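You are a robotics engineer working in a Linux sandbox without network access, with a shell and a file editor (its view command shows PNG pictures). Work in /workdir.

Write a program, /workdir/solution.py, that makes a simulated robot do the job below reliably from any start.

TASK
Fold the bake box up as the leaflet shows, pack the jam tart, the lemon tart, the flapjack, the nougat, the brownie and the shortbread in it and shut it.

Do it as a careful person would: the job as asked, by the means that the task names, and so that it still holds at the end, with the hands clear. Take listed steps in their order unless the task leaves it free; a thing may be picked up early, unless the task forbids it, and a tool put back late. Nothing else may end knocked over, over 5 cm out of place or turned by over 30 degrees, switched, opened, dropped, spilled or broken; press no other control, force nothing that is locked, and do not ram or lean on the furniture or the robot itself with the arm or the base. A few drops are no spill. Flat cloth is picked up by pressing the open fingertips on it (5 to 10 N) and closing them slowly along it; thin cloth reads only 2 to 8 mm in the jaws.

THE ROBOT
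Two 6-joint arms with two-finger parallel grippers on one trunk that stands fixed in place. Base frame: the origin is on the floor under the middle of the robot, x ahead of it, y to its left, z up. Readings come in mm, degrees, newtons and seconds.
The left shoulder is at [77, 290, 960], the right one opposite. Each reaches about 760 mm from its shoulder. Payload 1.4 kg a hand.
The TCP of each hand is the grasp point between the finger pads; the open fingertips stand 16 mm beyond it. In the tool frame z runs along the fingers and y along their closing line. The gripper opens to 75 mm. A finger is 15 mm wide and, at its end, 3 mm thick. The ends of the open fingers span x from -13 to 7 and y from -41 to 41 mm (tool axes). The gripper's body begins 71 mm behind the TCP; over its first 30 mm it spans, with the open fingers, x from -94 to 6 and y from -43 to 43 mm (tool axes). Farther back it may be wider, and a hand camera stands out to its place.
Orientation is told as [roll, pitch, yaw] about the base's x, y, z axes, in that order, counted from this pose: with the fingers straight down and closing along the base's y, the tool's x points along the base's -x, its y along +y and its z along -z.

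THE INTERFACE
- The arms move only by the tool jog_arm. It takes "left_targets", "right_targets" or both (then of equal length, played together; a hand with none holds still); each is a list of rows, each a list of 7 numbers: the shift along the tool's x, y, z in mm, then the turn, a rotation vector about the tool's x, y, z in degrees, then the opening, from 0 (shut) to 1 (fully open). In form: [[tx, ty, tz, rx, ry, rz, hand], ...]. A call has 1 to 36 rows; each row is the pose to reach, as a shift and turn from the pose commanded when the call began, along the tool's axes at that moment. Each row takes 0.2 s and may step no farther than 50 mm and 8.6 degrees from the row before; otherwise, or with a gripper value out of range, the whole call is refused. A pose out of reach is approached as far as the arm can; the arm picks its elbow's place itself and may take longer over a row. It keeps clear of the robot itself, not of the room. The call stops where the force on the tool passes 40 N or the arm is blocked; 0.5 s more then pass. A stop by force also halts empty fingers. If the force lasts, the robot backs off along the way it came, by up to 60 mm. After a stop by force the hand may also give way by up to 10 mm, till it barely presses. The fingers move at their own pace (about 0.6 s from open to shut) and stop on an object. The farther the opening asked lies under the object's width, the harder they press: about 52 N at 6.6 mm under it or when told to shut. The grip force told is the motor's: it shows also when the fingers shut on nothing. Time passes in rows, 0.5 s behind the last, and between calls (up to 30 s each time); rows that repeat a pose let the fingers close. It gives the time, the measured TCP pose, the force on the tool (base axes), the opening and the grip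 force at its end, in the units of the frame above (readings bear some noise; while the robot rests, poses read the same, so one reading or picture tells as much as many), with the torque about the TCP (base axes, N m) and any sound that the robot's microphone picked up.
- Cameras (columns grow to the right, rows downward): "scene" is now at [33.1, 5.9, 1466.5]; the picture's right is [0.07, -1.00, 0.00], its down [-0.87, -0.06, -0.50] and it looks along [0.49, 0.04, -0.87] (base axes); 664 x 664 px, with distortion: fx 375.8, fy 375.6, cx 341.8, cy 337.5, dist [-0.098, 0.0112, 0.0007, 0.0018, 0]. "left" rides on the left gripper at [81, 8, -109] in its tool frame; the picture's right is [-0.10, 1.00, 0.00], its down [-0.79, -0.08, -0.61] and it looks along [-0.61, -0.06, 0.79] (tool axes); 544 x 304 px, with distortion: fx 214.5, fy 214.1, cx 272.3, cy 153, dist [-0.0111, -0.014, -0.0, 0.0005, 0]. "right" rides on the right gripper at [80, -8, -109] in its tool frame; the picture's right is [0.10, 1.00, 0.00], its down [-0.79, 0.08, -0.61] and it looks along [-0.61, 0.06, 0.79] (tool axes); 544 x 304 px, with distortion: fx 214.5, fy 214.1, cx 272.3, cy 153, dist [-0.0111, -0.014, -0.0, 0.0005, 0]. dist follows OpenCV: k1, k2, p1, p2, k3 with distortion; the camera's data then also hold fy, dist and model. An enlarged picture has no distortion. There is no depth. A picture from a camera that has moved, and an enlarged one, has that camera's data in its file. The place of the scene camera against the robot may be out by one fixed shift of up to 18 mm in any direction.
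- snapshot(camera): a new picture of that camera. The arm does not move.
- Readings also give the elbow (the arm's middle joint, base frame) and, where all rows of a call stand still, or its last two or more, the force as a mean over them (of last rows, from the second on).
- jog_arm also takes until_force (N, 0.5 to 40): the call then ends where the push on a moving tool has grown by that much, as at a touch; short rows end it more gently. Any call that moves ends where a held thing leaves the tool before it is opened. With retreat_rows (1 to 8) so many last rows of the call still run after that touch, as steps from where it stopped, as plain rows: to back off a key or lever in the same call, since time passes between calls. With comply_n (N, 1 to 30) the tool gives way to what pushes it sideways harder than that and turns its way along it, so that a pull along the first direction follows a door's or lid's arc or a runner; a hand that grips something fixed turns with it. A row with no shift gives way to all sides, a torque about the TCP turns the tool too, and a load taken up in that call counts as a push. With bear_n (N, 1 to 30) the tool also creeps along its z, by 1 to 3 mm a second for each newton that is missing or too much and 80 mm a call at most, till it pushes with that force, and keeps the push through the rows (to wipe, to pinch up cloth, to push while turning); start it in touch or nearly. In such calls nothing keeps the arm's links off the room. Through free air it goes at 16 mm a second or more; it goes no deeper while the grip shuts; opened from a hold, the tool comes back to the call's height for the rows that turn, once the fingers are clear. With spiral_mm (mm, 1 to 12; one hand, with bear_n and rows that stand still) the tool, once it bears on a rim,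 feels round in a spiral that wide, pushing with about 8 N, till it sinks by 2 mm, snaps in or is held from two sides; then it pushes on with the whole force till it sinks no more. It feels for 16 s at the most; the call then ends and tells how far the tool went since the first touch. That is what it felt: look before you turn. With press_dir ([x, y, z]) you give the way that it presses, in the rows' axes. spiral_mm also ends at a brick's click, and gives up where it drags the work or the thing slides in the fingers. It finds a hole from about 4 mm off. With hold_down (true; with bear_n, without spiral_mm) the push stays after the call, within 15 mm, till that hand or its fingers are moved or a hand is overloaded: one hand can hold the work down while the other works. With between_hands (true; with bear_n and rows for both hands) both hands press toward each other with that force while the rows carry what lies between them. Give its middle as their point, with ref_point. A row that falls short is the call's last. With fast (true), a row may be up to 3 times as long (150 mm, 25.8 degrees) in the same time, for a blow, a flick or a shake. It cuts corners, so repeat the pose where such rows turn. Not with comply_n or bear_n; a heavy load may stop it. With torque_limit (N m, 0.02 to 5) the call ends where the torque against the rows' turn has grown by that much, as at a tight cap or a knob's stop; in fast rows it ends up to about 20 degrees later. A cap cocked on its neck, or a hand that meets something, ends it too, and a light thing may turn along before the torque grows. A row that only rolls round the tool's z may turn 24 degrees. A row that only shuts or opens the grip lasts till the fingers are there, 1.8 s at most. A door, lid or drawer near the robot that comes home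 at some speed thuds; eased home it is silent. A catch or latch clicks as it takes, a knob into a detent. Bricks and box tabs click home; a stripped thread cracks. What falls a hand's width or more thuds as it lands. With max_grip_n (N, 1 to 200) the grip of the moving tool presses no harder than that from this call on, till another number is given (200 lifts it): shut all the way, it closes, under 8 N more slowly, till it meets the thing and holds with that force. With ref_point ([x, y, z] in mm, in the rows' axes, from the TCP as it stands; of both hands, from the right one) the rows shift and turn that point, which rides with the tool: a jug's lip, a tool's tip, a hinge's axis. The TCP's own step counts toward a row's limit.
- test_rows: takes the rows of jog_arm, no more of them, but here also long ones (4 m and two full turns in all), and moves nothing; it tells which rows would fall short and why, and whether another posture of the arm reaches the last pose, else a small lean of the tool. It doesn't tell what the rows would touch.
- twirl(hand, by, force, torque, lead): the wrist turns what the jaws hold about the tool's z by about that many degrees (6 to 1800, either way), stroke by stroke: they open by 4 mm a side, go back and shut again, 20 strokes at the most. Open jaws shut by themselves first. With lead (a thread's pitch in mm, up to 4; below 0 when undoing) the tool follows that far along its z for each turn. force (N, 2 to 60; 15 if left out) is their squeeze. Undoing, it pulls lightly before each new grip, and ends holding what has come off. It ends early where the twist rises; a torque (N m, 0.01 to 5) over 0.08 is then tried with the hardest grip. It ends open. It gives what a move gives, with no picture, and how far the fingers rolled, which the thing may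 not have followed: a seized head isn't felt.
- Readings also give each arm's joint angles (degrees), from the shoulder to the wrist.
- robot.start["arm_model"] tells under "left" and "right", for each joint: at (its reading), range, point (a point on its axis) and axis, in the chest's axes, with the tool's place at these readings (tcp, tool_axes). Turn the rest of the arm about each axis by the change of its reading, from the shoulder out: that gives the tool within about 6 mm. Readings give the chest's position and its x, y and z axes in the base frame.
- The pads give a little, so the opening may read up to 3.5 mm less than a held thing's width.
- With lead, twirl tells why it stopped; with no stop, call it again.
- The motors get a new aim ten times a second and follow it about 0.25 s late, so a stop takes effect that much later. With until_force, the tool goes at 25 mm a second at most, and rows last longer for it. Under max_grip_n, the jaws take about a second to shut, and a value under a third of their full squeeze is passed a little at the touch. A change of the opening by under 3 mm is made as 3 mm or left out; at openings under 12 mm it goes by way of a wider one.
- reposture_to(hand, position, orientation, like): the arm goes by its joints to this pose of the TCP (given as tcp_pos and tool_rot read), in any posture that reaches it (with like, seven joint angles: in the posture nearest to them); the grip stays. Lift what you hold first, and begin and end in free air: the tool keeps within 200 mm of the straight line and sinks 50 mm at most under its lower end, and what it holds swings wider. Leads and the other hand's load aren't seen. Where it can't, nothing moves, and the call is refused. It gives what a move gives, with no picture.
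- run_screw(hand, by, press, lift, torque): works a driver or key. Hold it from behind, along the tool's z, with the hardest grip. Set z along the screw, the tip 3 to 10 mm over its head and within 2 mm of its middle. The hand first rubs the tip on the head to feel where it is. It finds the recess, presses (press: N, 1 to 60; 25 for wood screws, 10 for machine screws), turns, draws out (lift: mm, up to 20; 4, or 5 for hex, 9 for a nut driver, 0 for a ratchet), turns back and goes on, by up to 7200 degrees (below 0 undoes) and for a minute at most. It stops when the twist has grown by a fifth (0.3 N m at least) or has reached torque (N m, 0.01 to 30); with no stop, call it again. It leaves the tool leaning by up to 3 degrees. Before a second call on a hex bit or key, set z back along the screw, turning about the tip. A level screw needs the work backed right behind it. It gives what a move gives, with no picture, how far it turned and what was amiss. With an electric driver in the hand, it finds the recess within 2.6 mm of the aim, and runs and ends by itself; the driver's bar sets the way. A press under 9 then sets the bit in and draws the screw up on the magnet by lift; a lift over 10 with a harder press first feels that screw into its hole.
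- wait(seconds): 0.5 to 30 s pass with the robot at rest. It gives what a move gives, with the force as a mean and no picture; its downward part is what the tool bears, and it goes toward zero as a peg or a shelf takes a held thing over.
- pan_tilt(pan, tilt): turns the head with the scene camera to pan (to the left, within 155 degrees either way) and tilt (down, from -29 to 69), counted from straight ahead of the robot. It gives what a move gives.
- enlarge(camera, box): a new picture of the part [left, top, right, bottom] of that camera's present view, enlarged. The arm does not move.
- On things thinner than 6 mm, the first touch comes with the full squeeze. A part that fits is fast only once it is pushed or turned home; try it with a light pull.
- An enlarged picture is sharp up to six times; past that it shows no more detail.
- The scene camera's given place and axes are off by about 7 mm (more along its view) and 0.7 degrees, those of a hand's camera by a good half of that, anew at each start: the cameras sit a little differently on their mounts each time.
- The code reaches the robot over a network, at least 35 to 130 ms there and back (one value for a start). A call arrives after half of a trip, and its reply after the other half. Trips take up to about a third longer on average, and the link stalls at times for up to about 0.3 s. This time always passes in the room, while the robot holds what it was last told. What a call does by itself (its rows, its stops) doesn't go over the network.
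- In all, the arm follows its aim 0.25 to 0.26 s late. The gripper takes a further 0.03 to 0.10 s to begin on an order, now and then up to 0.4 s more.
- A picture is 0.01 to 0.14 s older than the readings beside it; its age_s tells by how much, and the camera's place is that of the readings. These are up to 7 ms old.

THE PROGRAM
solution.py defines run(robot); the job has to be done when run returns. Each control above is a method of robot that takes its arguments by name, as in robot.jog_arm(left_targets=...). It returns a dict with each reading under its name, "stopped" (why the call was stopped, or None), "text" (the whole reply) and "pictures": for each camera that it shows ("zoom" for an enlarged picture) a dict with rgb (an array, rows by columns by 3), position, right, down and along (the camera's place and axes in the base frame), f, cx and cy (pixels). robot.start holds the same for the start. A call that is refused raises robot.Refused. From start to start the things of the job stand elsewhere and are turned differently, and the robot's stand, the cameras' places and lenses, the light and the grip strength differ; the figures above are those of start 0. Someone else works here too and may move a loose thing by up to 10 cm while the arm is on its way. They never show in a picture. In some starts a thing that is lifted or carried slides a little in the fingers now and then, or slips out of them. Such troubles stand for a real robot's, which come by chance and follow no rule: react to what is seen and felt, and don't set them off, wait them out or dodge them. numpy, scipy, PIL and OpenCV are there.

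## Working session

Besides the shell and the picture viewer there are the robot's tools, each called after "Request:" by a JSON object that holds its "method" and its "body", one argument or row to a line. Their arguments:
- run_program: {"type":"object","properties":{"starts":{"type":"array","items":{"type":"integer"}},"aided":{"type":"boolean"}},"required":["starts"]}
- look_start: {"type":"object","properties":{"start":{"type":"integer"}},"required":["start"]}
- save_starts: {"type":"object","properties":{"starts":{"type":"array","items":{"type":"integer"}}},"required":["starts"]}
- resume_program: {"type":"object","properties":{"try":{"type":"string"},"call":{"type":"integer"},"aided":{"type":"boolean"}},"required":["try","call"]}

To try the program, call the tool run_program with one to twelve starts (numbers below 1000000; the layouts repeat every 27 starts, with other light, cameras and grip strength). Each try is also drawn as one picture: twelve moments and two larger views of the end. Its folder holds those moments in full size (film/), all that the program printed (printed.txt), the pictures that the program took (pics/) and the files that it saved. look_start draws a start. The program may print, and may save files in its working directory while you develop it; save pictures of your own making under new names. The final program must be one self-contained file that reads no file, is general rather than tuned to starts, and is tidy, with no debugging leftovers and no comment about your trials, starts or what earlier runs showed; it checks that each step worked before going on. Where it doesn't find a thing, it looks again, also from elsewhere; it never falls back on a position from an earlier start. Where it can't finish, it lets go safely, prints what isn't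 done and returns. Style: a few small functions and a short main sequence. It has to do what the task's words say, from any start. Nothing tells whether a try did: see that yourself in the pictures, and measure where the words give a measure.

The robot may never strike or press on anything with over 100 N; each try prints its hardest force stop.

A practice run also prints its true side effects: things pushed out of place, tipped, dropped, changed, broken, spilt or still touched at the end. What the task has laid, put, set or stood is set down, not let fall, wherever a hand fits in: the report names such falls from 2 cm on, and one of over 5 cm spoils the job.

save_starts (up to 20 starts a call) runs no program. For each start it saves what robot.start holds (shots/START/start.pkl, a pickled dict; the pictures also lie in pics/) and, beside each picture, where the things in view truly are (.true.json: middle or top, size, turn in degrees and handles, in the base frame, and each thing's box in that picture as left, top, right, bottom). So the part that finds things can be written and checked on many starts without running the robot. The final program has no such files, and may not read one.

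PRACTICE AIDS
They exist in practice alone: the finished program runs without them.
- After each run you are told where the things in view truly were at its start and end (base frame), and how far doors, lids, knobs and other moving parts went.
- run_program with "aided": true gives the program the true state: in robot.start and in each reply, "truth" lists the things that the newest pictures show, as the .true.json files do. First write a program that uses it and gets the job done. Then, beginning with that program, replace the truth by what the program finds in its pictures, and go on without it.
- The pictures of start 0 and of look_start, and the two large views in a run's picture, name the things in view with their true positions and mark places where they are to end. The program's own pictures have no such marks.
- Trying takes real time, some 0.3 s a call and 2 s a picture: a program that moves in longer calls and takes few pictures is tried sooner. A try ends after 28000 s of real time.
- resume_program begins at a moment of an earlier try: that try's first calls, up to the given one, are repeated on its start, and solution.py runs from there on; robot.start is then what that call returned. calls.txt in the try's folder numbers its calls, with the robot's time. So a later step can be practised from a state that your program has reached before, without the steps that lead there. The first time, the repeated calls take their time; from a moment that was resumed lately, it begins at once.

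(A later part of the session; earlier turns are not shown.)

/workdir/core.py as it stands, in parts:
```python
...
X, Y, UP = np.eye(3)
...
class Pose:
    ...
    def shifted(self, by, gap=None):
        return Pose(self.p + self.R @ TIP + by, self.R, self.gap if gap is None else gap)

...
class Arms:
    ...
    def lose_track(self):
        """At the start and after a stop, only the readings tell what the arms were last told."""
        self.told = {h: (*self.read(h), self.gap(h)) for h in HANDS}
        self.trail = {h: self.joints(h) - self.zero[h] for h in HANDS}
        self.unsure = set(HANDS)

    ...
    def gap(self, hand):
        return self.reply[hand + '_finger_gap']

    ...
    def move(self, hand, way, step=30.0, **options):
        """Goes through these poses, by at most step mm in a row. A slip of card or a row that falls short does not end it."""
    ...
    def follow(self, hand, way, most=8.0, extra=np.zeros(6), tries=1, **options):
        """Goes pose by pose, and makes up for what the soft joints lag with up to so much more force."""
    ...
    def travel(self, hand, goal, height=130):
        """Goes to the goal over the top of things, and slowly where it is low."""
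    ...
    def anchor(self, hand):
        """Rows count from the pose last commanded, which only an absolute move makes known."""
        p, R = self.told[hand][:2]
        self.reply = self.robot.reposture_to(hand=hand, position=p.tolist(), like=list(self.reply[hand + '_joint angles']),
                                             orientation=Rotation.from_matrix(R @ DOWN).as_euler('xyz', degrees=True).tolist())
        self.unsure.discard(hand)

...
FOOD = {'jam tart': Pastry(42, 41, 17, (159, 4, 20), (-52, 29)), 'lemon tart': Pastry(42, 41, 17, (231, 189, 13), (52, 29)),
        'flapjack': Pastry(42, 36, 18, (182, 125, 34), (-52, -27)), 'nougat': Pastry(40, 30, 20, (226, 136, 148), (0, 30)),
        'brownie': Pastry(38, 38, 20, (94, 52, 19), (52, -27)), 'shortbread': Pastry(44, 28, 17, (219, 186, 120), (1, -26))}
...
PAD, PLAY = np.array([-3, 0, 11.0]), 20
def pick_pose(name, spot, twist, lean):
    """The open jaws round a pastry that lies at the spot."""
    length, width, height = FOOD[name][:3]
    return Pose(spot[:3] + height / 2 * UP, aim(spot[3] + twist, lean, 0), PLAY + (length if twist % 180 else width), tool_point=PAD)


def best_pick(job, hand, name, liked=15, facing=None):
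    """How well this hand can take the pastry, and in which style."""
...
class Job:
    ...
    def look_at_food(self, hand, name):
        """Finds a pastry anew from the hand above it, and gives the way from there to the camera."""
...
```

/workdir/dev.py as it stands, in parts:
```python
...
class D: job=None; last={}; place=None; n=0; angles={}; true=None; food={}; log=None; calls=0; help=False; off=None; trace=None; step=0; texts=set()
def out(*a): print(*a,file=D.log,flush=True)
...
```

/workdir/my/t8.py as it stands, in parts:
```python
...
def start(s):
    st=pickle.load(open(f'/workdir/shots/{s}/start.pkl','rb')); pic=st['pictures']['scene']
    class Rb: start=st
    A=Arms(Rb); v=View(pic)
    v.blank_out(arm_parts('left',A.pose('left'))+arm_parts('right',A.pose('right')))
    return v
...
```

View /workdir/my/v.jpg

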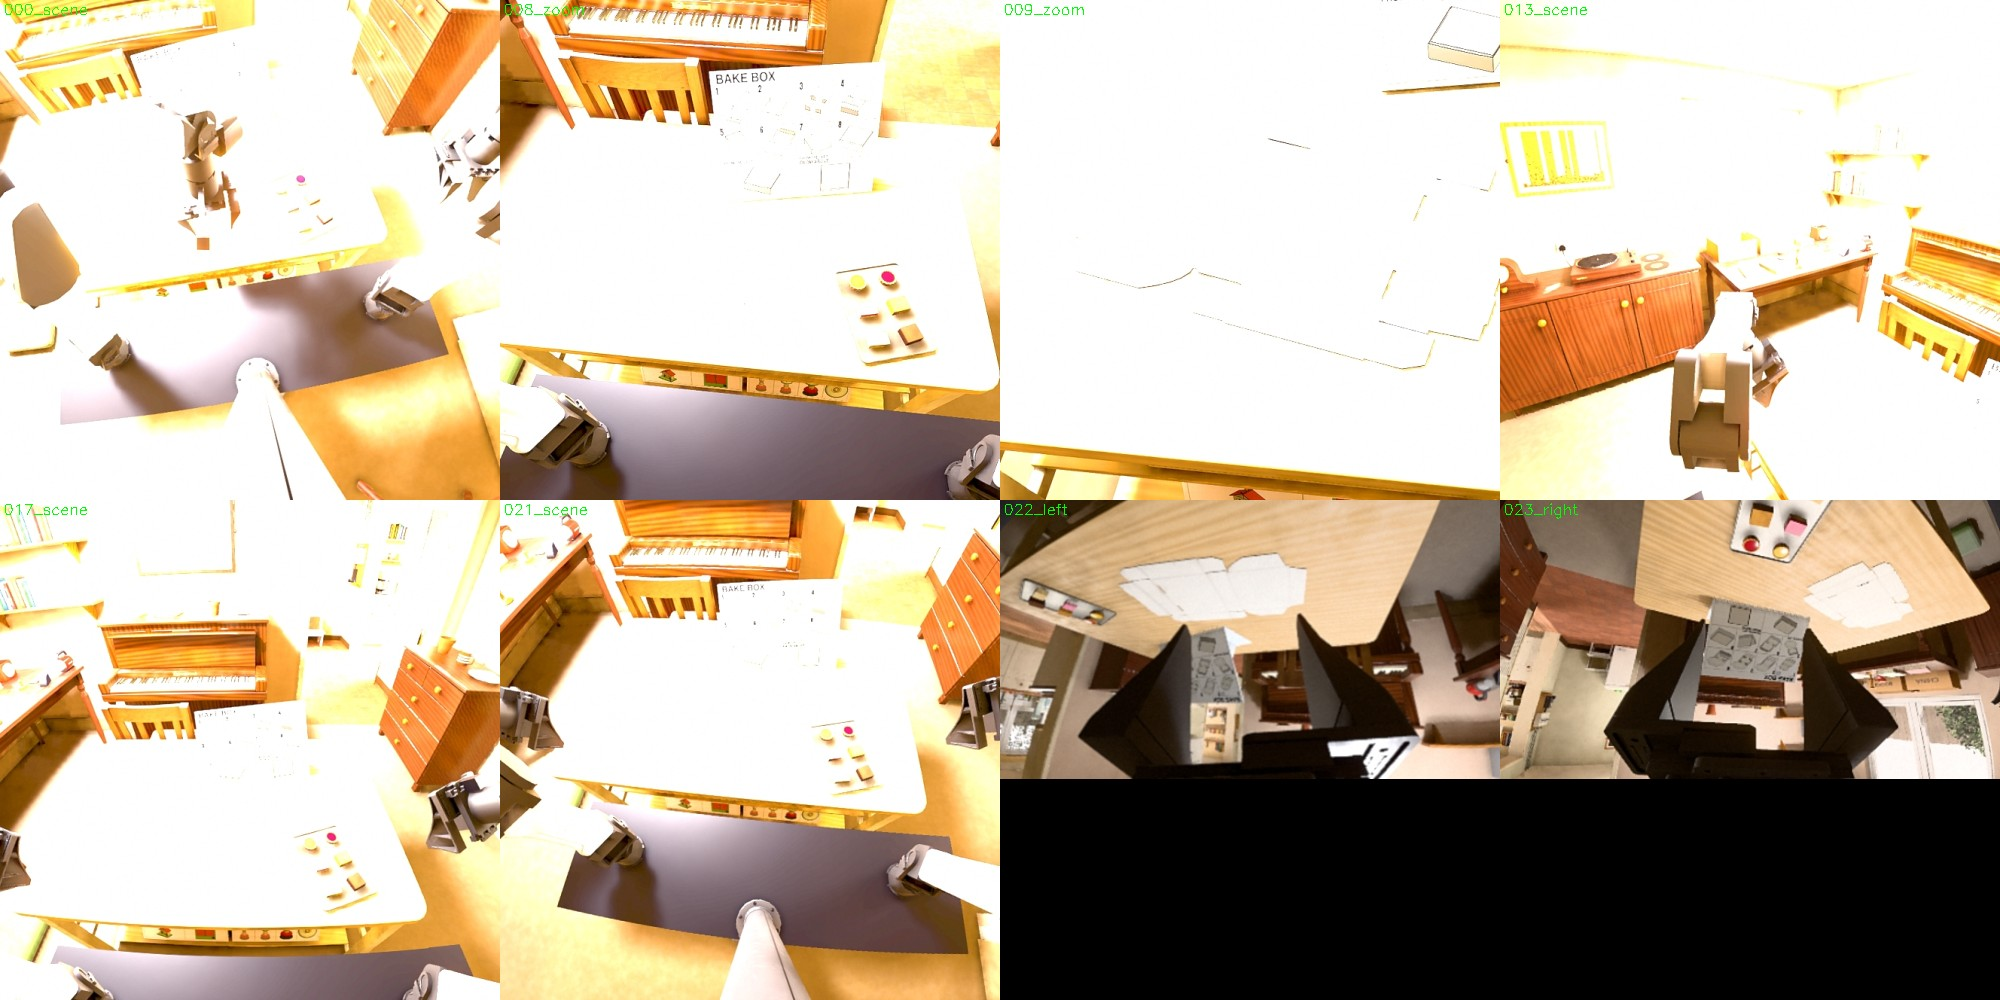

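```bash
cd /workdir; cat dev.py; cat src/h_job.py
```

```text
import os; os.environ['OMP_NUM_THREADS']=os.environ['OPENBLAS_NUM_THREADS']='1'
import core
from core import *
import pickle,glob,time,traceback
cv2.setNumThreads(1)
np.set_printoptions(precision=1, suppress=True, linewidth=200)
def truth(r): return {t['name']: t for t in r.get('truth', [])}
def tangles(r): return {n[9:]: t['now'] for n, t in truth(r).items() if 'now' in t}
SHORT={n:''.join(w[0] for w in n.split()).upper() for n in PANELS}; SHORT['lid']='LID'
class D: job=None; last={}; place=None; n=0; angles={}; true=None; food={}; log=None; calls=0; help=False; off=None; trace=None; step=0; texts=set()
def out(*a): print(*a,file=D.log,flush=True)
def note(tag,h=None):
    A=D.job.arms; an=D.angles
    ch=' '.join('%s %.0f'%(SHORT[n],a) for n,a in an.items() if abs(a-D.last.get(n,0))>1.5)
    D.last.update({n:a for n,a in an.items() if abs(a-D.last.get(n,0))>1.5})
    pl=''
    if D.true is not None and (D.place is None or np.abs(D.true-D.place).max()>2.5): D.place=D.true; pl=str(D.true.round().astype(int))
    out('%3.0f #%d'%(A.reply['time_s'],D.calls)+(time.strftime(' %H:%M') if tag[:2] in('==','EN') else ''),tag,'|',ch,pl,'' if h is None else 'g %.1f f %.0f'%(A.gap(h),A.reply[h+'_finger_force']))
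    if tag.startswith('==') and D.job.box: save_state(tag)
def save_state(tag):
    j=D.job; c=j.cameras
    if not os.path.exists('fixed.state'): pickle.dump(dict(zero=j.arms.zero,mounts=c.mounts,trims=c.trims,parked={k:slim(v) for k,v in c.parked.items()},table=j.table),open('fixed.state','wb'))
    pickle.dump(dict(tag=tag,time=j.arms.reply['time_s'],clicks=j.arms.clicks,off=D.off,job={k:v for k,v in vars(j).items() if k not in('robot','arms','cameras','table')}),open('%04d_%.1f.state'%(D.calls,j.arms.reply['time_s']),'wb'))
def slim(x):
    if isinstance(x,list): return [slim(y) for y in x]
    if not isinstance(x,View): return x
    return dict(picture=dict(x.picture),eye=x.eye,axes=x.axes,mask=np.packbits(np.isnan(x.white)),tool=(x.in_tool.eye,x.in_tool.axes) if hasattr(x,'in_tool') else None)
def fat(x):
    if isinstance(x,list): return [fat(y) for y in x]
    if isinstance(x,Box): return Box(x.place,x.angles)
    if not (isinstance(x,dict) and 'picture' in x): return x
    v=View(x['picture']); v.eye,v.axes=x['eye'],x['axes']; v.white[np.unpackbits(x['mask'])[:v.white.size].reshape(v.white.shape)>0]=np.nan
    if x['tool']: v.in_tool=copy.copy(v); v.in_tool.eye,v.in_tool.axes=x['tool']
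    return v
def load(f):
    d=pickle.load(open(f,'rb')); d['args']=[fat(x) for x in d['args']]; return d
def keep(kind,*args):
    A=D.job.arms
    if kind=='check' and args[2]>.7: return
    pickle.dump(dict(args=[slim(x) for x in args],true=D.true,angles=dict(D.angles),food=dict(D.food),locked=list(D.job.locked),work=D.job.creases_at_work),open('%03d_%s.pkl'%(D.n,kind),'wb'))
    if kind in('align','survey'):
        views,_,seen,box,names=args; true=Box(box.place,D.angles); e=box.place-(0 if D.true is None else D.true[:3])
        if kind=='align' and D.true is not None: D.off=args[1].place-D.true[:3]
        bad=[n for n in PANELS if D.angles and abs(box.bend(n)-true.bend(n))>7 and n not in D.job.locked]
        note('  %s%d %.2f %s %s'%(kind[0],D.n,agreement(seen,box),(e-(0 if D.off is None else D.off)).round().astype(int),' '.join('%s%s=%.0f'%('!'*(n in bad),SHORT[n],box.angles[n]) for n in PANELS if n in names or n in bad)))
    if kind=='check': note('  check%d %.2f'%(D.n,args[2]))
    if kind=='food':
        note('  food%d '%D.n+' '.join('%s%s'%(n[:2],np.r_[s[:2]-D.food[n][:2]-(0 if D.off is None else D.off[:2]),0 if 'tart' in n else (s[3]-D.food[n][3]+90)%180-90].round().astype(int) if n in D.food else s.astype(int)) for n,s in args[1].items() if n not in D.job.packed))
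    D.n+=1
core.note=note; core.keep=keep
plain_survey=Job.survey
def survey(self):
    if not (D.help and D.angles): return plain_survey(self)
    try: plain_survey(self)
    except Trouble as t:
        if 'seen' not in str(t): raise
    true=Box(D.true[:3]+D.off,D.angles)
    bad=[n for n in PANELS if abs(self.box.angles[n]-true.angles[n])>7 and n not in self.locked]
    self.box=self.box.but({n:true.angles[n] for n in bad},true.place if np.abs((self.box.place-true.place+180)%360-180).max()>8 else None)
Job.survey=survey
def hear(r,name='',kw={}):
    D.angles.update(tangles(r)); t=truth(r); b=t.get('bake box')
    if b: D.true=np.array([*b['centre'][:2],b['yaw'],b['tilt']])
    D.food.update({n:np.array([*x['centre'],x['yaw']]) for n,x in t.items() if n in FOOD})
    pickle.dump((D.calls,name,{k:v for k,v in r.items() if k.split('_')[0] in('left','right','time','stopped')},tangles(r),D.true,{n:D.food[n] for n in t if n in FOOD}),D.trace); D.trace.flush()
    for l in r.get('text','').split('\n'):
        k=re.sub(r'[-\d.,\[\] ]+','',l)
        if any(w in l for w in ('sound','hear','click','thud')): out('   ',l[:150])
        elif k not in D.texts and 'row' in l: D.texts.add(k); out('   TEXT',l[:250])
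    return r
def listen(robot):
    for name in ('jog_arm','snapshot','wait','enlarge','reposture_to','pan_tilt'):
        def wrapped(f=getattr(robot,name),name=name,**kw):
            D.calls+=1; return hear(f(**kw),name,kw)
        setattr(robot,name,wrapped)
def begin(robot):
    D.log=open('log.txt','w'); D.trace=open('trace.bin','wb'); listen(robot); hear(robot.start); D.t0=robot.start.get('time_s')
    if 'left_tcp_pos' not in robot.start: robot.start=robot.wait(seconds=.5)
    job=D.job=Job(robot); core.zoom=zoom
    return job
def restore(job,f):
    s=pickle.load(open(f,'rb')); x=pickle.load(open(os.path.dirname(f)+'/fixed.state','rb')); c=job.cameras
    job.arms.zero,c.mounts,c.trims,c.parked,job.table=x['zero'],x['mounts'],x['trims'],{k:fat(v) for k,v in x['parked'].items()},x['table']
    vars(job).update(s['job']); job.box=fat(job.box); job.arms.clicks=s['clicks']; D.off=s['off']; job.arms.lose_track(); out('restored',f,s['tag'])
def zoom(job,tag='',cameras=('scene',)):
    for c in cameras: job.cameras.enlarged(c,np.vstack([job.box.at(u,v,h) for u in(-130,130) for v in(-140,140) for h in(0,150)]))
    note('  '+tag)
def guarded(f,*a):
    try: f(*a)
    except Exception: out(traceback.format_exc()); print('CRASH',traceback.format_exc().split(chr(10))[-2])
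    note('END cpu %.0f %s'%(time.process_time(),{SHORT[n]:round(a) for n,a in D.angles.items()}))
def run(robot,help=False,steps=None):
    job=begin(robot); core.Job=lambda r:job; D.help=help
    if steps: core.steps=steps
    guarded(core.run,robot)
def resume(robot,runs,first=None,help=True,steps=None):
    """finds the saved state with this time and pose and goes on from its step"""
    job=begin(robot); core.Job=lambda r:job; D.help=help
    fs=[f for r in runs for f in glob.glob('/workdir/runs/%03d_*/*_*.state'%r) if abs(float(f.split('_')[-1][:-6])-D.t0)<25]
    def far(f):
        s=pickle.load(open(f,'rb')); return abs(s['time']-D.t0)+(0 if D.true is None else np.abs(s['job']['box'].place-s['off']-D.true[:3]).sum())
    f=min(fs,key=far); restore(job,f); tag=first or pickle.load(open(f,'rb'))['tag']; out(time.ctime()); plain=core.steps
    core.steps=steps or (lambda job: itertools.dropwhile(lambda s: not tag.startswith('== %s %s'%(s[0].__name__,str(tuple(s[1:2]))[:-2])),plain(job)))
    guarded(core.run,robot); out(time.ctime())
def stop(job): pass


TRIES = 5


class Job:
    """The robot, what it knows of the box, the table and the pastries, and the hand that holds the box down."""

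    def __init__(self, robot):
        self.robot, self.arms = robot, Arms(robot)
        self.cameras = Cameras(self.arms)
        self.box = self.table = self.held = None
        self.food, self.packed, self.creases_at_work, self.locked = {}, {}, (), []
        self.styles, self.failed = [], []

    def survey(self):
        """Parks the arms and measures the box's place and its creases with all three cameras."""
        self.clear(*HANDS)
        for box, *spans in ((self.box,), (self.box, 132, 38), (self.box.but(place=(430, 150, 0)), 264, 180)):
            if spans:
                box = match([self.cameras.enlarged('scene', self.table.grid[self.table.top > 0])], box, SLACK[:9], (), *spans)[1]
            views = self.cameras.watch(box)
            seen, box = match(views, box, SLACK, self.creases_at_work, 36, 8)
            if agreement(seen, box) > 0.65:
                doubted = [name for name in box.loose() if name not in self.locked and agreement(seen, box, [name]) < 0.45]
                seen, box = match_creases(seen, box, SLACK, doubted[:2])
                keep('survey', views, self.box, seen, box, [*self.creases_at_work, *doubted])
                self.box = box.but(dict.fromkeys(self.locked, 90))
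                return
            keep('survey', views, self.box, seen, box, self.creases_at_work)
        raise Trouble('the box is not to be seen')

    def suppose(self, name, angle):
        """Tells the next survey at which angle a crease should be now."""
        self.box = self.box.but({name: self.box.angles[name] + angle - self.box.bend(name)})

    def expect(self, name, least):
        if self.box.bend(name) < least:
            raise Trouble(f'the {name} does not stay folded')

    def find_food(self, *names):
        """The spots of the pastries in sight. Where the head does not see the named ones, it looks farther, and then the hands do."""
        self.clear(*HANDS)
        packed = {name: np.r_[self.box.at(*slot), 0] for name, slot in self.packed.items()}
        near = np.vstack([level_grid(spot[:3], 125, 125) for spot in [*self.food.values(), self.box.at(0, 0)]])
        for camera, grid in [('scene', near)] * bool(self.food) + [(camera, level_grid((450, 0, TABLE), 400, 200)) for camera in CAMERAS]:
            view = self.cameras.enlarged(camera, grid.reshape(-1, 3))
            found = find_food(view, self.table.on_top, self.food, packed)
            keep('food', view, found, self.food)
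            if set(names) <= set(found):
                self.food |= found
                return found
        raise Trouble(f'the {names[0]} is not to be seen')

    def look_at_food(self, hand, name):
        """Finds a pastry anew from the hand above it, and gives the way from there to the camera."""
        view, was = balanced(self.cameras.whole(hand)), self.food[name]
        score, spot = fit_pastry(view, name, fit_pastry(view, name, was, 39)[1], 9)
        keep('food', view, {name: spot}, was)
        if score < -0.08 or np.abs(spot - was)[:2].max() > 36:
            raise Trouble(f'the {name} is not where it was')
        self.food = {n: there + (spot - was) * [1, 1, 0, 0] for n, there in self.food.items()} | {name: spot}
        return unit(view.eye - spot[:3] - 10 * UP)

    def hover(self, hand, pose):
        """Brings a hand to rest straight above the pose, clear of the box, and checks that the box is still there."""
        self.arms.travel(hand, pose.shifted(max(20, TABLE + 68 - pose.point[2]) * UP), self.box.height() + 50)
        self.check_box()

    def check_box(self):
        view = self.cameras.enlarged('scene', self.box.footprint())
        keep('check', [view], self.box, agreement([view], self.box, reach=5))
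        if support([view], self.box, reach=5).sum() < -25:
            raise Trouble('the box is not where it was')

    def hold(self, hand, style):
        pin = pin_pose(self.box, *style)
        self.hover(hand, pin)
        self.held = hand, pin
        self.arms.move(hand, [pin.shifted(height * UP) for height in (8, 4, 0, -3)] + [pin], 12)

    def clear(self, *hands):
        """Takes these hands off the box and out of the way; the one that holds it goes last."""
        holder, pin = self.held or (None, None)
        self.arms.park(*(hand for hand in hands if hand != holder))
        if holder in hands:
            self.held = None
            self.arms.move(holder, [pin.shifted(0 * UP), pin.shifted(30 * UP)], 12)
            self.arms.park(holder)

    def slide(self, shift, hand, style):
        """Slides and turns the box by so much (x, y, yaw)."""
        keys = slide_work(self.box).keys
        way = [keys(self.box.but(place=on), *style) for on in np.linspace(self.box.place, self.box.place + shift, 12)]
        self.hover(hand, way[0][0])
        self.arms.move(hand, way[0][:1] * 3 + way[0][1:] * 6, 12, max_grip_n=15)
        if style[0] in SIDES and not 1 < self.arms.gap(hand) < 6:
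            raise Trouble('the fingers do not close on the side wall')
        self.arms.move(hand, [poses[1] for poses in way + way[-1:]], 12)
        note('  slid', hand)
        self.box, last = self.box.but(place=self.box.place + shift), way[-1][0].shifted(0 * UP)
        self.arms.move(hand, [last] * 3 + [last.shifted(55 * UP)], 14)
        self.survey()

    def plan(self, work, *creases):
        """A good plan for the work on these creases. Where that needs it, the box is slid to a better place first."""
        self.clear(*HANDS)
        work.shun(self.failed)
        self.creases_at_work, plan = (), plan_here(work, self.box, self.table)
        for _ in range(6):
            score, move = plan_move(work, self.box, self.table) if plan[0] < 14 else (plan[0], None)
            if score < max(plan[0] + 4, -6):
                break
            note('plan %.0f -> %.0f %s' % (plan[0], score, move))
            self.slide(*move)
            plan = plan_here(work, self.box, self.table)
        note('plan %.0f %s %s %s' % plan)
        if plan[0] < -6:
            raise Trouble('no hand reaches the box there')
        self.creases_at_work, self.styles = creases, plan[2:]
        return plan[1:]

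    def stage(self, work, *creases):
        """Plans the work, and has the other hand pin the box where the work asks for that."""
        hand, style, pin = self.plan(work, *creases)
        if work.helper:
            self.hold(other(hand), pin)
        return hand, style

    def let_go(self):
        for hand in HANDS:
            self.arms.move(hand, [self.arms.pose(hand).shifted(0 * UP, min(75, self.arms.gap(hand) + 16))] * 3)
        self.clear(*HANDS)

    def do(self, step, *details):
        """Takes a step. After trouble the hands let go, the box is looked at afresh and the step is taken again.
        Styles that keep ending in trouble give way to others."""
        self.failed = []
        for again in range(TRIES):
            try:
                if again:
                    self.let_go()
                    if self.box:
                        self.survey()
                note('== %s %s' % (step.__name__, details))
                return step(self, *details)
            except (Trouble, self.robot.Refused) as trouble:
                reason = trouble
                self.failed += self.styles * bool(again)
                note('TROUBLE %s' % trouble)
        raise Trouble(reason)


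def get_ready(job):
    """Finds the blank, calibrates the arms and cameras on it, and maps the table."""
    job.arms.park(*HANDS)
    for pan, tilt in ((6, 62), (22, 56), (-10, 66)):
        job.robot.pan_tilt(pan=pan, tilt=tilt)
        seen, blank = match([job.cameras.whole('scene')], Box((430, 150, 0)), (20, 20, 5, 0, 0, 15, 0.7, 0.7, 0), (), 264, 180)
        if agreement(seen, blank) > 0.7:
            break
    else:
        raise Trouble('the blank is not to be seen')
    blank, errors = calibration(list(sightings(job.cameras, blank)), blank)
    for hand, (zero, mount) in errors.items():
        job.arms.zero[hand], job.cameras.mounts[hand] = zero, mount
        job.arms.move(hand, [PARKED[hand]])
    job.cameras.align(blank)
    job.box, job.table = blank, TableMap(job.cameras.parked['scene'], blank)
    job.find_food()


def easiest_first(job, work, names):
    names = list(names)
    while names:
        yield names.pop(np.argmax([plan_here(work(job.box, name), job.box, job.table)[0] for name in names]))


def steps(job):
    """The job's steps, in the leaflet's order."""
    yield get_ready,
    for side in easiest_first(job, flap_work, SIDES):
        yield fold_flap, side, 85
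    for ear in easiest_first(job, ear_work, EARS):
        yield fold_ear, ear
    yield fold_flap, 'wall top', 38
    yield raise_front,
    for side in SIDES:
        yield square_side, side
    yield lock_front,
    for wing in easiest_first(job, flap_work, WINGS):
        yield fold_flap, wing, 86
    yield fold_flap, 'lid flap', 45
    yield raise_back,
    for pastry in FOOD:
        yield pack, pastry
    yield shut,


def run(robot):
    job = Job(robot)
    for step, *details in steps(job):
        try:
            job.do(step, *details)
        except Trouble as trouble:
            print('Not done from this step on:', step.__name__.replace('_', ' '), *details[:1], f'({trouble})')
            with contextlib.suppress(Trouble, robot.Refused):
                job.let_go()
            return
```

```bash
cd /workdir; cat > solution.py <<'E'
import sys; sys.path.insert(0,'/workdir')
import dev,core
from core import *
def trial(job,name,m):
    arms=job.arms; hand='right'; lean=15
    job.food[name][:2]=dev.D.food[name][:2]+dev.D.off[:2]
    above = pick_pose(name, job.food[name], *best_pick(job, hand, name, lean)[1]).shifted(50 * UP, 75)
    arms.travel(hand, above,60)
    sight = job.look_at_food(hand, name)
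    style = best_pick(job, hand, name, lean, above.R)[1]
    pose = pick_pose(name, job.food[name], *style)
    lag = arms.follow(hand, [pose.shifted(35 * UP), pose.shifted(22 * UP)], 3)
    arms.follow(hand, [pose.shifted(-11 * UP)], 3, lag)
    higher = np.clip(arms.pose(hand).p[2] - pose.p[2] + 5, -6, 14)
    pose = pose.shifted(higher * sight / max(sight[2], 0.35) - UP); size=pose.gap-PLAY
    arms.follow(hand,[pose,pose],3,lag); rows=[]; up=pose.R.T@UP
    def go(*rows,**k):
        arms.reply=job.robot.jog_arm(right_targets=[[*map(float,z*up),0,0,0,g/75] for z,g in rows],**k)
        return '%.1f/%.1f/%.1f'%(size-arms.gap(hand),arms.reply[hand+'_finger_force'],dev.D.food[name][2]-z0)+'!'*bool(arms.reply['stopped'])
    z0=dev.D.food[name][2]
    for i in range(9):
        go((0,size+14+(i*.37)%1),max_grip_n=200)
        r=[go((0,size+.5))]
        g=size-dict(a=3.2,b=3.9,c=4.6)[m]
        r+=[go((0,g),max_grip_n=1)]
        r+=[go(*[(z,g) for z in(13,26,39,80,39,26,18)])]
        rows.append(' '.join(r))
        if arms.reply['stopped']: break
        go((9,g),(0,g),(-2,g),(0,g))
        if arms.reply['stopped']: break
    dev.out('R',m,name[:2],' | '.join(rows))
    arms.lose_track(); arms.anchor(hand); arms.move(hand,[pose.shifted(0*UP,g),pose.shifted(0*UP,g),pose,pose,pose.shifted(60*UP)],10,max_grip_n=200)
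def steps(job):
    yield get_ready,
    k=int(abs(job.robot.start['right_tcp_pos'][0])*10); ms=['abc'[(i+k)%3] for i in range(6)]
    print(' '.join(n[:2]+':'+m for n,m in zip(FOOD,ms)))
    for n,m in zip(FOOD,ms):
        yield trial,n,m
        yield trial,n,m
def run(robot): core.TRIES=2; dev.run(robot,False,steps)
E
cp solution.py my/exp_grip6.py
```

```text
(no output)
```

Request:
{"method": "run_program", "body": {
  "starts": [247,270,271,272,273,275,276,277,278,279,281,243],
  "aided": true
}}

```text
start 247: the program ran to its end; ended at 932 s after 667 calls; force stops 0; side effects: none; picture: runs/090_start247/film.png
truly, at the start (base frame, mm): bake box middle [462.0, 114.0, 741.0], turned -40.0 degrees; jam tart middle [435.0, -348.0, 752.0], turned 24.0 degrees; bake box inside top [463.0, 115.0, 743.0], turned -40.0 degrees; lemon tart middle [506.0, -323.0, 752.0], turned 12.0 degrees; flapjack middle [410.0, -277.0, 753.0], turned 23.0 degrees; nougat middle [482.0, -252.0, 754.0], turned 16.0 degrees; brownie middle [385.0, -206.0, 754.0], turned 27.0 degrees; shortbread middle [457.0, -181.0, 752.0], turned 14.0 degrees; bake box left front ear middle [308.0, 109.0, 741.0], turned to -0.0 degrees (shut 90.0, open 0.0); bake box inner wall middle [364.0, -4.0, 741.0], turned to 0.0 degrees (shut 90.0, open 0.0); bake box wall top middle [381.0, 16.0, 741.0], turned to -0.0 degrees (shut 90.0, open 0.0); bake box front wall middle [398.0, 37.0, 741.0], turned to -0.0 degrees (shut 90.0, open 0.0); baking tray middle [446.0, -264.0, 744.0], turned 19.0 degrees; bake box left side middle [373.0, 188.0, 741.0], turned to 0.0 degrees (shut 90.0, open 0.0); bake box right front ear middle [485.0, -38.0, 741.0], turned to -0.0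 degrees (shut 90.0, open 0.0); bake box right side middle [550.0, 40.0, 741.0], turned to 0.0 degrees (shut 90.0, open 0.0)
truly, at the end (base frame, mm): bake box middle [462.0, 114.0, 741.0], turned -40.0 degrees; jam tart middle [440.0, -353.0, 752.0], turned 25.0 degrees; bake box inside top [463.0, 115.0, 743.0], turned -40.0 degrees; lemon tart middle [512.0, -329.0, 752.0], turned 10.0 degrees; flapjack middle [432.0, -259.0, 753.0], turned 25.0 degrees; nougat middle [480.0, -235.0, 759.0], turned 25.0 degrees; brownie middle [399.0, -213.0, 753.0], turned 31.0 degrees; shortbread middle [476.0, -177.0, 752.0], turned 15.0 degrees; baking tray middle [446.0, -264.0, 744.0], turned 19.0 degrees; bake box right front ear middle [485.0, -38.0, 741.0], turned to -0.0 degrees (shut 90.0, open 0.0); bake box inner wall middle [364.0, -4.0, 741.0], turned to 0.0 degrees (shut 90.0, open 0.0); bake box wall top middle [381.0, 16.0, 741.0], turned to -0.0 degrees (shut 90.0, open 0.0); bake box front wall middle [398.0, 37.0, 741.0], turned to -0.0 degrees (shut 90.0, open 0.0); bake box right side middle [550.0, 40.0, 741.0], turned to 0.0 degrees (shut 90.0, open 0.0); bake box right back ear middle [614.0, 117.0, 741.0], turned to 0.0 degrees (shut 90.0, open 0.0); bake box left front ear middle [308.0, 109.0, 741.0], turned to -0.0 degrees (shut 90.0, open 0.0)
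truly, parts that move: bake box left front ear turns from 90 (shut) to 0 (open) degrees: -0 at the start, -0 to -0 on the way, -0 at the end; bake box inner wall turns from 90 (shut) to 0 (open) degrees: 0 at the start, 0 to 0 on the way, 0 at the end; bake box wall top turns from 90 (shut) to 0 (open) degrees: -0 at the start, -0 to -0 on the way, -0 at the end; bake box front wall turns from 90 (shut) to 0 (open) degrees: -0 at the start, -0 to -0 on the way, -0 at the end; bake box left side turns from 90 (shut) to 0 (open) degrees: 0 at the start, 0 to 0 on the way, 0 at the end; bake box right front ear turns from 90 (shut) to 0 (open) degrees: -0 at the start, -0 to -0 on the way, -0 at the end; bake box right side turns from 90 (shut) to 0 (open) degrees: 0 at the start, 0 to 0 on the way, 0 at the end; bake box left back ear turns from 90 (shut) to 0 (open) degrees: 0 at the start, 0 to 0 on the way, 0 at the end
ja:c le:a fl:b no:c br:a sh:b

start 270: the program ran to its end; ended at 642 s after 450 calls; force stops 0; side effects: jam tart was let fall 2 cm into its place; picture: runs/090_start270/film.png
truly, at the start (base frame, mm): bake box middle [484.0, 207.0, 741.0], turned -30.0 degrees; jam tart middle [346.0, -189.0, 752.0], turned -56.0 degrees; bake box inside top [485.0, 208.0, 743.0], turned -30.0 degrees; lemon tart middle [382.0, -256.0, 752.0], turned -68.0 degrees; flapjack middle [412.0, -153.0, 753.0], turned -57.0 degrees; nougat middle [448.0, -220.0, 754.0], turned -64.0 degrees; brownie middle [478.0, -117.0, 754.0], turned -53.0 degrees; shortbread middle [514.0, -184.0, 752.0], turned -66.0 degrees; bake box left front ear middle [333.0, 176.0, 741.0], turned to -0.0 degrees (shut 90.0, open 0.0); baking tray middle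 [430.0, -187.0, 744.0], turned -61.0 degrees; bake box inner wall middle [406.0, 74.0, 741.0], turned to 0.0 degrees (shut 90.0, open 0.0); bake box wall top middle [420.0, 97.0, 741.0], turned to -0.0 degrees (shut 90.0, open 0.0); bake box front wall middle [433.0, 120.0, 741.0], turned to -0.0 degrees (shut 90.0, open 0.0); bake box left side middle [384.0, 265.0, 741.0], turned to 0.0 degrees (shut 90.0, open 0.0); bake box right front ear middle [531.0, 60.0, 741.0], turned to -0.0 degrees (shut 90.0, open 0.0); bake box left back ear middle [435.0, 351.0, 741.0], turned to 0.0 degrees (shut 90.0, open 0.0)
truly, at the end (base frame, mm): bake box middle [484.0, 207.0, 741.0], turned -30.0 degrees; jam tart middle [333.0, -204.0, 752.0], turned -97.0 degrees; bake box inside top [485.0, 208.0, 743.0], turned -30.0 degrees; lemon tart middle [387.0, -270.0, 752.0], turned -63.0 degrees; flapjack middle [402.0, -128.0, 765.0], turned -142.0 degrees; nougat middle [456.0, -238.0, 764.0], turned 38.0 degrees; brownie middle [478.0, -117.0, 754.0], turned -53.0 degrees; shortbread middle [514.0, -184.0, 752.0], turned -66.0 degrees; bake box left back ear middle [435.0, 351.0, 741.0], turned to 0.0 degrees (shut 90.0, open 0.0); bake box left lid wing middle [493.0, 431.0, 741.0], turned to 0.0 degrees (shut 90.0, open 0.0); bake box left side middle [384.0, 265.0, 741.0], turned to 0.0 degrees (shut 90.0, open 0.0); baking tray middle [430.0, -186.0, 744.0], turned -61.0 degrees; bake box left front ear middle [333.0, 176.0, 741.0], turned to -0.0 degrees (shut 90.0, open 0.0); bake box back wall middle [534.0, 293.0, 741.0], turned to -0.0 degrees (shut 90.0, open 0.0); bake box lid middle [582.0, 375.0, 741.0], turned to 0.0 degrees (shut 90.0, open 0.0)
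truly, parts that move: bake box left front ear turns from 90 (shut) to 0 (open) degrees: -0 at the start, -0 to -0 on the way, -0 at the end; bake box inner wall turns from 90 (shut) to 0 (open) degrees: 0 at the start, 0 to 0 on the way, 0 at the end; bake box wall top turns from 90 (shut) to 0 (open) degrees: -0 at the start, -0 to -0 on the way, -0 at the end; bake box front wall turns from 90 (shut) to 0 (open) degrees: -0 at the start, -0 to -0 on the way, -0 at the end; bake box left side turns from 90 (shut) to 0 (open) degrees: 0 at the start, 0 to 0 on the way, 0 at the end; bake box right front ear turns from 90 (shut) to 0 (open) degrees: -0 at the start, -0 to -0 on the way, -0 at the end; bake box left back ear turns from 90 (shut) to 0 (open) degrees: 0 at the start, 0 to 0 on the way, 0 at the end; bake box left lid wing turns from 90 (shut) to 0 (open) degrees: 0 at the start, 0 to 0 on the way, 0 at the end
ja:a le:b fl:c no:a br:b sh:c
Not done from this step on: trial nougat (the nougat is not where it was)

start 271: the program ran to its end; ended at 198 s after 120 calls; force stops 0; side effects: none; picture: runs/090_start271/film.png
truly, at the start (base frame, mm): bake box middle [486.0, 248.0, 741.0], turned -9.0 degrees; jam tart middle [431.0, -115.0, 752.0], turned -65.0 degrees; bake box inside top [486.0, 250.0, 743.0], turned -9.0 degrees; lemon tart middle [457.0, -186.0, 752.0], turned -77.0 degrees; flapjack middle [501.0, -89.0, 753.0], turned -66.0 degrees; nougat middle [528.0, -160.0, 754.0], turned -73.0 degrees; brownie middle [571.0, -63.0, 754.0], turned -62.0 degrees; shortbread middle [598.0, -134.0, 752.0], turned -75.0 degrees; bake box left front ear middle [356.0, 166.0, 741.0], turned to -0.0 degrees (shut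 90.0, open 0.0); bake box left side middle [372.0, 267.0, 741.0], turned to 0.0 degrees (shut 90.0, open 0.0); bake box inner wall middle [461.0, 97.0, 741.0], turned to 0.0 degrees (shut 90.0, open 0.0); bake box wall top middle [465.0, 123.0, 741.0], turned to -0.0 degrees (shut 90.0, open 0.0); bake box front wall middle [470.0, 149.0, 741.0], turned to -0.0 degrees (shut 90.0, open 0.0); bake box left back ear middle [388.0, 365.0, 741.0], turned to 0.0 degrees (shut 90.0, open 0.0); baking tray middle [514.0, -125.0, 744.0], turned -70.0 degrees; bake box right front ear middle [583.0, 129.0, 741.0], turned to -0.0 degrees (shut 90.0, open 0.0)
truly, at the end (base frame, mm): bake box middle [486.0, 248.0, 741.0], turned -9.0 degrees; jam tart middle [436.0, -113.0, 762.0], turned -41.0 degrees; bake box inside top [486.0, 250.0, 743.0], turned -9.0 degrees; lemon tart middle [457.0, -186.0, 752.0], turned -77.0 degrees; flapjack middle [501.0, -89.0, 753.0], turned -66.0 degrees; nougat middle [528.0, -160.0, 754.0], turned -73.0 degrees; brownie middle [571.0, -63.0, 754.0], turned -62.0 degrees; shortbread middle [598.0, -134.0, 752.0], turned -75.0 degrees; bake box left lid wing middle [413.0, 461.0, 741.0], turned to 0.0 degrees (shut 90.0, open 0.0); bake box left back ear middle [388.0, 365.0, 741.0], turned to 0.0 degrees (shut 90.0, open 0.0); bake box left side middle [372.0, 267.0, 741.0], turned to 0.0 degrees (shut 90.0, open 0.0); bake box lid middle [517.0, 441.0, 741.0], turned to 0.0 degrees (shut 90.0, open 0.0); bake box lid flap middle [531.0, 531.0, 741.0], turned to 0.0 degrees (shut 90.0, open 0.0); bake box back wall middle [502.0, 347.0, 741.0], turned to -0.0 degrees (shut 90.0, open 0.0); bake box left front ear middle [356.0, 166.0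, 741.0], turned to -0.0 degrees (shut 90.0, open 0.0)
truly, parts that move: bake box left front ear turns from 90 (shut) to 0 (open) degrees: -0 at the start, -0 to -0 on the way, -0 at the end; bake box left side turns from 90 (shut) to 0 (open) degrees: 0 at the start, 0 to 0 on the way, 0 at the end; bake box inner wall turns from 90 (shut) to 0 (open) degrees: 0 at the start, 0 to 0 on the way, 0 at the end; bake box wall top turns from 90 (shut) to 0 (open) degrees: -0 at the start, -0 to -0 on the way, -0 at the end; bake box front wall turns from 90 (shut) to 0 (open) degrees: -0 at the start, -0 to -0 on the way, -0 at the end; bake box left back ear turns from 90 (shut) to 0 (open) degrees: 0 at the start, 0 to 0 on the way, 0 at the end; bake box right front ear turns from 90 (shut) to 0 (open) degrees: -0 at the start, -0 to -0 on the way, -0 at the end; bake box left lid wing turns from 90 (shut) to 0 (open) degrees: 0 at the start, 0 to 0 on the way, 0 at the end
ja:a le:b fl:c no:a br:b sh:c
Not done from this step on: trial jam tart (the jam tart is not where it was)

start 272: the program ran to its end; ended at 209 s after 120 calls; force stops 0; side effects: none; picture: runs/090_start272/film.png
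truly, at the start (base frame, mm): bake box middle [393.0, 192.0, 741.0], turned 7.0 degrees; jam tart middle [399.0, -97.0, 752.0], turned -138.0 degrees; bake box inside top [392.0, 194.0, 743.0], turned 7.0 degrees; lemon tart middle [339.0, -143.0, 752.0], turned -150.0 degrees; flapjack middle [444.0, -157.0, 753.0], turned -139.0 degrees; nougat middle [384.0, -203.0, 754.0], turned -146.0 degrees; brownie middle [489.0, -217.0, 754.0], turned -135.0 degrees; shortbread middle [429.0, -263.0, 752.0], turned -148.0 degrees; bake box left front ear middle [291.0, 77.0, 741.0], turned to -0.0 degrees (shut 90.0, open 0.0); bake box left side middle [278.0, 178.0, 741.0], turned to 0.0 degrees (shut 90.0, open 0.0); bake box wall top middle [408.0, 66.0, 741.0], turned to -0.0 degrees (shut 90.0, open 0.0); bake box front wall middle [405.0, 92.0, 741.0], turned to -0.0 degrees (shut 90.0, open 0.0); bake box inner wall middle [411.0, 40.0, 741.0], turned to 0.0 degrees (shut 90.0, open 0.0); baking tray middle [414.0, -180.0, 744.0], turned -143.0 degrees; bake box left back ear middle [267.0, 277.0, 741.0], turned to 0.0 degrees (shut 90.0, open 0.0); bake box right front ear middle [519.0, 104.0, 741.0], turned to -0.0 degrees (shut 90.0, open 0.0)
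truly, at the end (base frame, mm): bake box middle [393.0, 192.0, 741.0], turned 7.0 degrees; jam tart middle [404.0, -94.0, 762.0], turned -158.0 degrees; bake box inside top [392.0, 194.0, 743.0], turned 7.0 degrees; lemon tart middle [339.0, -143.0, 752.0], turned -150.0 degrees; flapjack middle [444.0, -157.0, 753.0], turned -139.0 degrees; nougat middle [384.0, -203.0, 754.0], turned -146.0 degrees; brownie middle [489.0, -217.0, 754.0], turned -135.0 degrees; shortbread middle [429.0, -263.0, 752.0], turned -148.0 degrees; bake box lid flap middle [358.0, 476.0, 741.0], turned to 0.0 degrees (shut 90.0, open 0.0); bake box left lid wing middle [265.0, 376.0, 741.0], turned to 0.0 degrees (shut 90.0, open 0.0); bake box lid middle [369.0, 386.0, 741.0], turned to 0.0 degrees (shut 90.0, open 0.0); bake box left back ear middle [267.0, 277.0, 741.0], turned to 0.0 degrees (shut 90.0, open 0.0); bake box right lid wing middle [473.0, 401.0, 741.0], turned to 0.0 degrees (shut 90.0, open 0.0); bake box back wall middle [381.0, 292.0, 741.0], turned to -0.0 degrees (shut 90.0, open 0.0); bake box right back ear middle [495.0, 305.0, 741.0], turned to 0.0 degrees (shut 90.0, open 0.0); bake box left side middle [278.0, 178.0, 741.0], turned to 0.0 degrees (shut 90.0, open 0.0)
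truly, parts that move: bake box left front ear turns from 90 (shut) to 0 (open) degrees: -0 at the start, -0 to -0 on the way, -0 at the end; bake box left side turns from 90 (shut) to 0 (open) degrees: 0 at the start, 0 to 0 on the way, 0 at the end; bake box wall top turns from 90 (shut) to 0 (open) degrees: -0 at the start, -0 to -0 on the way, -0 at the end; bake box front wall turns from 90 (shut) to 0 (open) degrees: -0 at the start, -0 to -0 on the way, -0 at the end; bake box inner wall turns from 90 (shut) to 0 (open) degrees: 0 at the start, 0 to 0 on the way, 0 at the end; bake box left back ear turns from 90 (shut) to 0 (open) degrees: 0 at the start, 0 to 0 on the way, 0 at the end; bake box right front ear turns from 90 (shut) to 0 (open) degrees: -0 at the start, -0 to -0 on the way, -0 at the end; bake box left lid wing turns from 90 (shut) to 0 (open) degrees: 0 at the start, 0 to 0 on the way, 0 at the end
ja:c le:a fl:b no:c br:a sh:b
Not done from this step on: trial jam tart (the jam tart is not where it was)

start 273: the program ran to its end; ended at 971 s after 708 calls; force stops 0; side effects: none; picture: runs/090_start273/film.png
truly, at the start (base frame, mm): bake box middle [417.0, 239.0, 741.0], turned -98.0 degrees; jam tart middle [296.0, -145.0, 752.0], turned -26.0 degrees; bake box inside top [418.0, 239.0, 743.0], turned -98.0 degrees; lemon tart middle [361.0, -185.0, 752.0], turned -38.0 degrees; flapjack middle [335.0, -81.0, 753.0], turned -27.0 degrees; nougat middle [400.0, -121.0, 754.0], turned -34.0 degrees; brownie middle [374.0, -17.0, 754.0], turned -23.0 degrees; shortbread middle [439.0, -57.0, 752.0], turned -36.0 degrees; bake box right front ear middle [299.0, 139.0, 741.0], turned to -0.0 degrees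 (shut 90.0, open 0.0); baking tray middle [367.0, -101.0, 744.0], turned -31.0 degrees; bake box right side middle [401.0, 125.0, 741.0], turned to 0.0 degrees (shut 90.0, open 0.0); bake box front wall middle [317.0, 253.0, 741.0], turned to -0.0 degrees (shut 90.0, open 0.0); bake box wall top middle [291.0, 257.0, 741.0], turned to -0.0 degrees (shut 90.0, open 0.0); bake box inner wall middle [264.0, 260.0, 741.0], turned to 0.0 degrees (shut 90.0, open 0.0); bake box right back ear middle [499.0, 112.0, 741.0], turned to 0.0 degrees (shut 90.0, open 0.0); bake box left front ear middle [331.0, 367.0, 741.0], turned to -0.0 degrees (shut 90.0, open 0.0)
truly, at the end (base frame, mm): bake box middle [417.0, 239.0, 741.0], turned -98.0 degrees; jam tart middle [284.0, -142.0, 762.0], turned -52.0 degrees; bake box inside top [418.0, 239.0, 743.0], turned -98.0 degrees; lemon tart middle [368.0, -198.0, 752.0], turned -48.0 degrees; flapjack middle [356.0, -83.0, 764.0], turned -83.0 degrees; nougat middle [384.0, -102.0, 764.0], turned 180.0 degrees; brownie middle [352.0, -2.0, 763.0], turned 180.0 degrees; shortbread middle [410.0, -52.0, 752.0], turned -34.0 degrees; baking tray middle [365.0, -97.0, 744.0], turned -30.0 degrees; bake box right side middle [401.0, 125.0, 741.0], turned to 0.0 degrees (shut 90.0, open 0.0); bake box right back ear middle [499.0, 112.0, 741.0], turned to 0.0 degrees (shut 90.0, open 0.0); bake box right front ear middle [299.0, 139.0, 741.0], turned to -0.0 degrees (shut 90.0, open 0.0); bake box right lid wing middle [599.0, 108.0, 741.0], turned to 0.0 degrees (shut 90.0, open 0.0); bake box left front ear middle [331.0, 367.0, 741.0], turned to -0.0 degrees (shut 90.0, open 0.0); bake box back wall middle [516.0, 226.0, 741.0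], turned to -0.0 degrees (shut 90.0, open 0.0); bake box front wall middle [317.0, 253.0, 741.0], turned to -0.0 degrees (shut 90.0, open 0.0)
truly, parts that move: bake box right front ear turns from 90 (shut) to 0 (open) degrees: -0 at the start, -0 to -0 on the way, -0 at the end; bake box right side turns from 90 (shut) to 0 (open) degrees: 0 at the start, 0 to 0 on the way, 0 at the end; bake box front wall turns from 90 (shut) to 0 (open) degrees: -0 at the start, -0 to -0 on the way, -0 at the end; bake box wall top turns from 90 (shut) to 0 (open) degrees: -0 at the start, -0 to -0 on the way, -0 at the end; bake box inner wall turns from 90 (shut) to 0 (open) degrees: 0 at the start, 0 to 0 on the way, 0 at the end; bake box right back ear turns from 90 (shut) to 0 (open) degrees: 0 at the start, 0 to 0 on the way, 0 at the end; bake box left front ear turns from 90 (shut) to 0 (open) degrees: -0 at the start, -0 to -0 on the way, -0 at the end; bake box left side turns from 90 (shut) to 0 (open) degrees: 0 at the start, 0 to 0 on the way, 0 at the end
ja:b le:c fl:a no:b br:c sh:a

start 275: the program ran to its end; ended at 956 s after 708 calls; force stops 0; side effects: lemon tart was let fall 2 cm into its place; brownie was let fall 2 cm into its place; shortbread was let fall 2 cm into its place; picture: runs/090_start275/film.png
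truly, at the start (base frame, mm): bake box middle [499.0, 242.0, 741.0], turned -39.0 degrees; jam tart middle [486.0, -156.0, 752.0], turned -21.0 degrees; bake box inside top [500.0, 243.0, 743.0], turned -39.0 degrees; lemon tart middle [555.0, -190.0, 752.0], turned -33.0 degrees; flapjack middle [520.0, -89.0, 753.0], turned -22.0 degrees; nougat middle [588.0, -123.0, 754.0], turned -29.0 degrees; brownie middle [553.0, -22.0, 754.0], turned -18.0 degrees; shortbread middle [621.0, -55.0, 752.0], turned -31.0 degrees; bake box inner wall middle [402.0, 122.0, 741.0], turned to 0.0 degrees (shut 90.0, open 0.0); bake box wall top middle [419.0, 143.0, 741.0], turned to -0.0 degrees (shut 90.0, open 0.0); bake box left front ear middle [345.0, 235.0, 741.0], turned to -0.0 degrees (shut 90.0, open 0.0); bake box front wall middle [435.0, 164.0, 741.0], turned to -0.0 degrees (shut 90.0, open 0.0); bake box left side middle [409.0, 314.0, 741.0], turned to 0.0 degrees (shut 90.0, open 0.0); bake box right front ear middle [523.0, 90.0, 741.0], turned to -0.0 degrees (shut 90.0, open 0.0); bake box right side middle [588.0, 169.0, 741.0], turned to 0.0 degrees (shut 90.0, open 0.0); bake box left back ear middle [472.0, 391.0, 741.0], turned to 0.0 degrees (shut 90.0, open 0.0)
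truly, at the end (base frame, mm): bake box middle [499.0, 242.0, 741.0], turned -39.0 degrees; jam tart middle [532.0, -163.0, 752.0], turned -21.0 degrees; bake box inside top [500.0, 243.0, 743.0], turned -39.0 degrees; lemon tart middle [569.0, -205.0, 752.0], turned -29.0 degrees; flapjack middle [526.0, -83.0, 753.0], turned -15.0 degrees; nougat middle [615.0, -126.0, 764.0], turned 162.0 degrees; brownie middle [578.0, -8.0, 756.0], turned -20.0 degrees; shortbread middle [622.0, -44.0, 752.0], turned -29.0 degrees; baking tray middle [553.0, -106.0, 744.0], turned -26.0 degrees; bake box right front ear middle [523.0, 90.0, 741.0], turned to -0.0 degrees (shut 90.0, open 0.0); bake box right side middle [588.0, 169.0, 741.0], turned to 0.0 degrees (shut 90.0, open 0.0); bake box inner wall middle [402.0, 122.0, 741.0], turned to 0.0 degrees (shut 90.0, open 0.0); bake box wall top middle [419.0, 143.0, 741.0], turned to -0.0 degrees (shut 90.0, open 0.0); bake box front wall middle [435.0, 164.0, 741.0], turned to -0.0 degrees (shut 90.0, open 0.0); bake box right back ear middle [651.0, 247.0, 741.0], turned to 0.0 degrees (shut 90.0, open 0.0); bake box left side middle [409.0, 314.0, 741.0], turned to 0.0 degrees (shut 90.0, open 0.0)
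truly, parts that move: bake box inner wall turns from 90 (shut) to 0 (open) degrees: 0 at the start, 0 to 0 on the way, 0 at the end; bake box wall top turns from 90 (shut) to 0 (open) degrees: -0 at the start, -0 to -0 on the way, -0 at the end; bake box left front ear turns from 90 (shut) to 0 (open) degrees: -0 at the start, -0 to -0 on the way, -0 at the end; bake box front wall turns from 90 (shut) to 0 (open) degrees: -0 at the start, -0 to -0 on the way, -0 at the end; bake box left side turns from 90 (shut) to 0 (open) degrees: 0 at the start, 0 to 0 on the way, 0 at the end; bake box right front ear turns from 90 (shut) to 0 (open) degrees: -0 at the start, -0 to -0 on the way, -0 at the end; bake box right side turns from 90 (shut) to 0 (open) degrees: 0 at the start, 0 to 0 on the way, 0 at the end; bake box left back ear turns from 90 (shut) to 0 (open) degrees: 0 at the start, 0 to 0 on the way, 0 at the end
ja:a le:b fl:c no:a br:b sh:c

start 276: the program ran to its end; ended at 921 s after 667 calls; force stops 0; side effects: lemon tart was let fall 2 cm into its place; nougat was let fall 2 cm into its place; brownie was let fall 2 cm into its place; shortbread was let fall 2 cm into its place; picture: runs/090_start276/film.png
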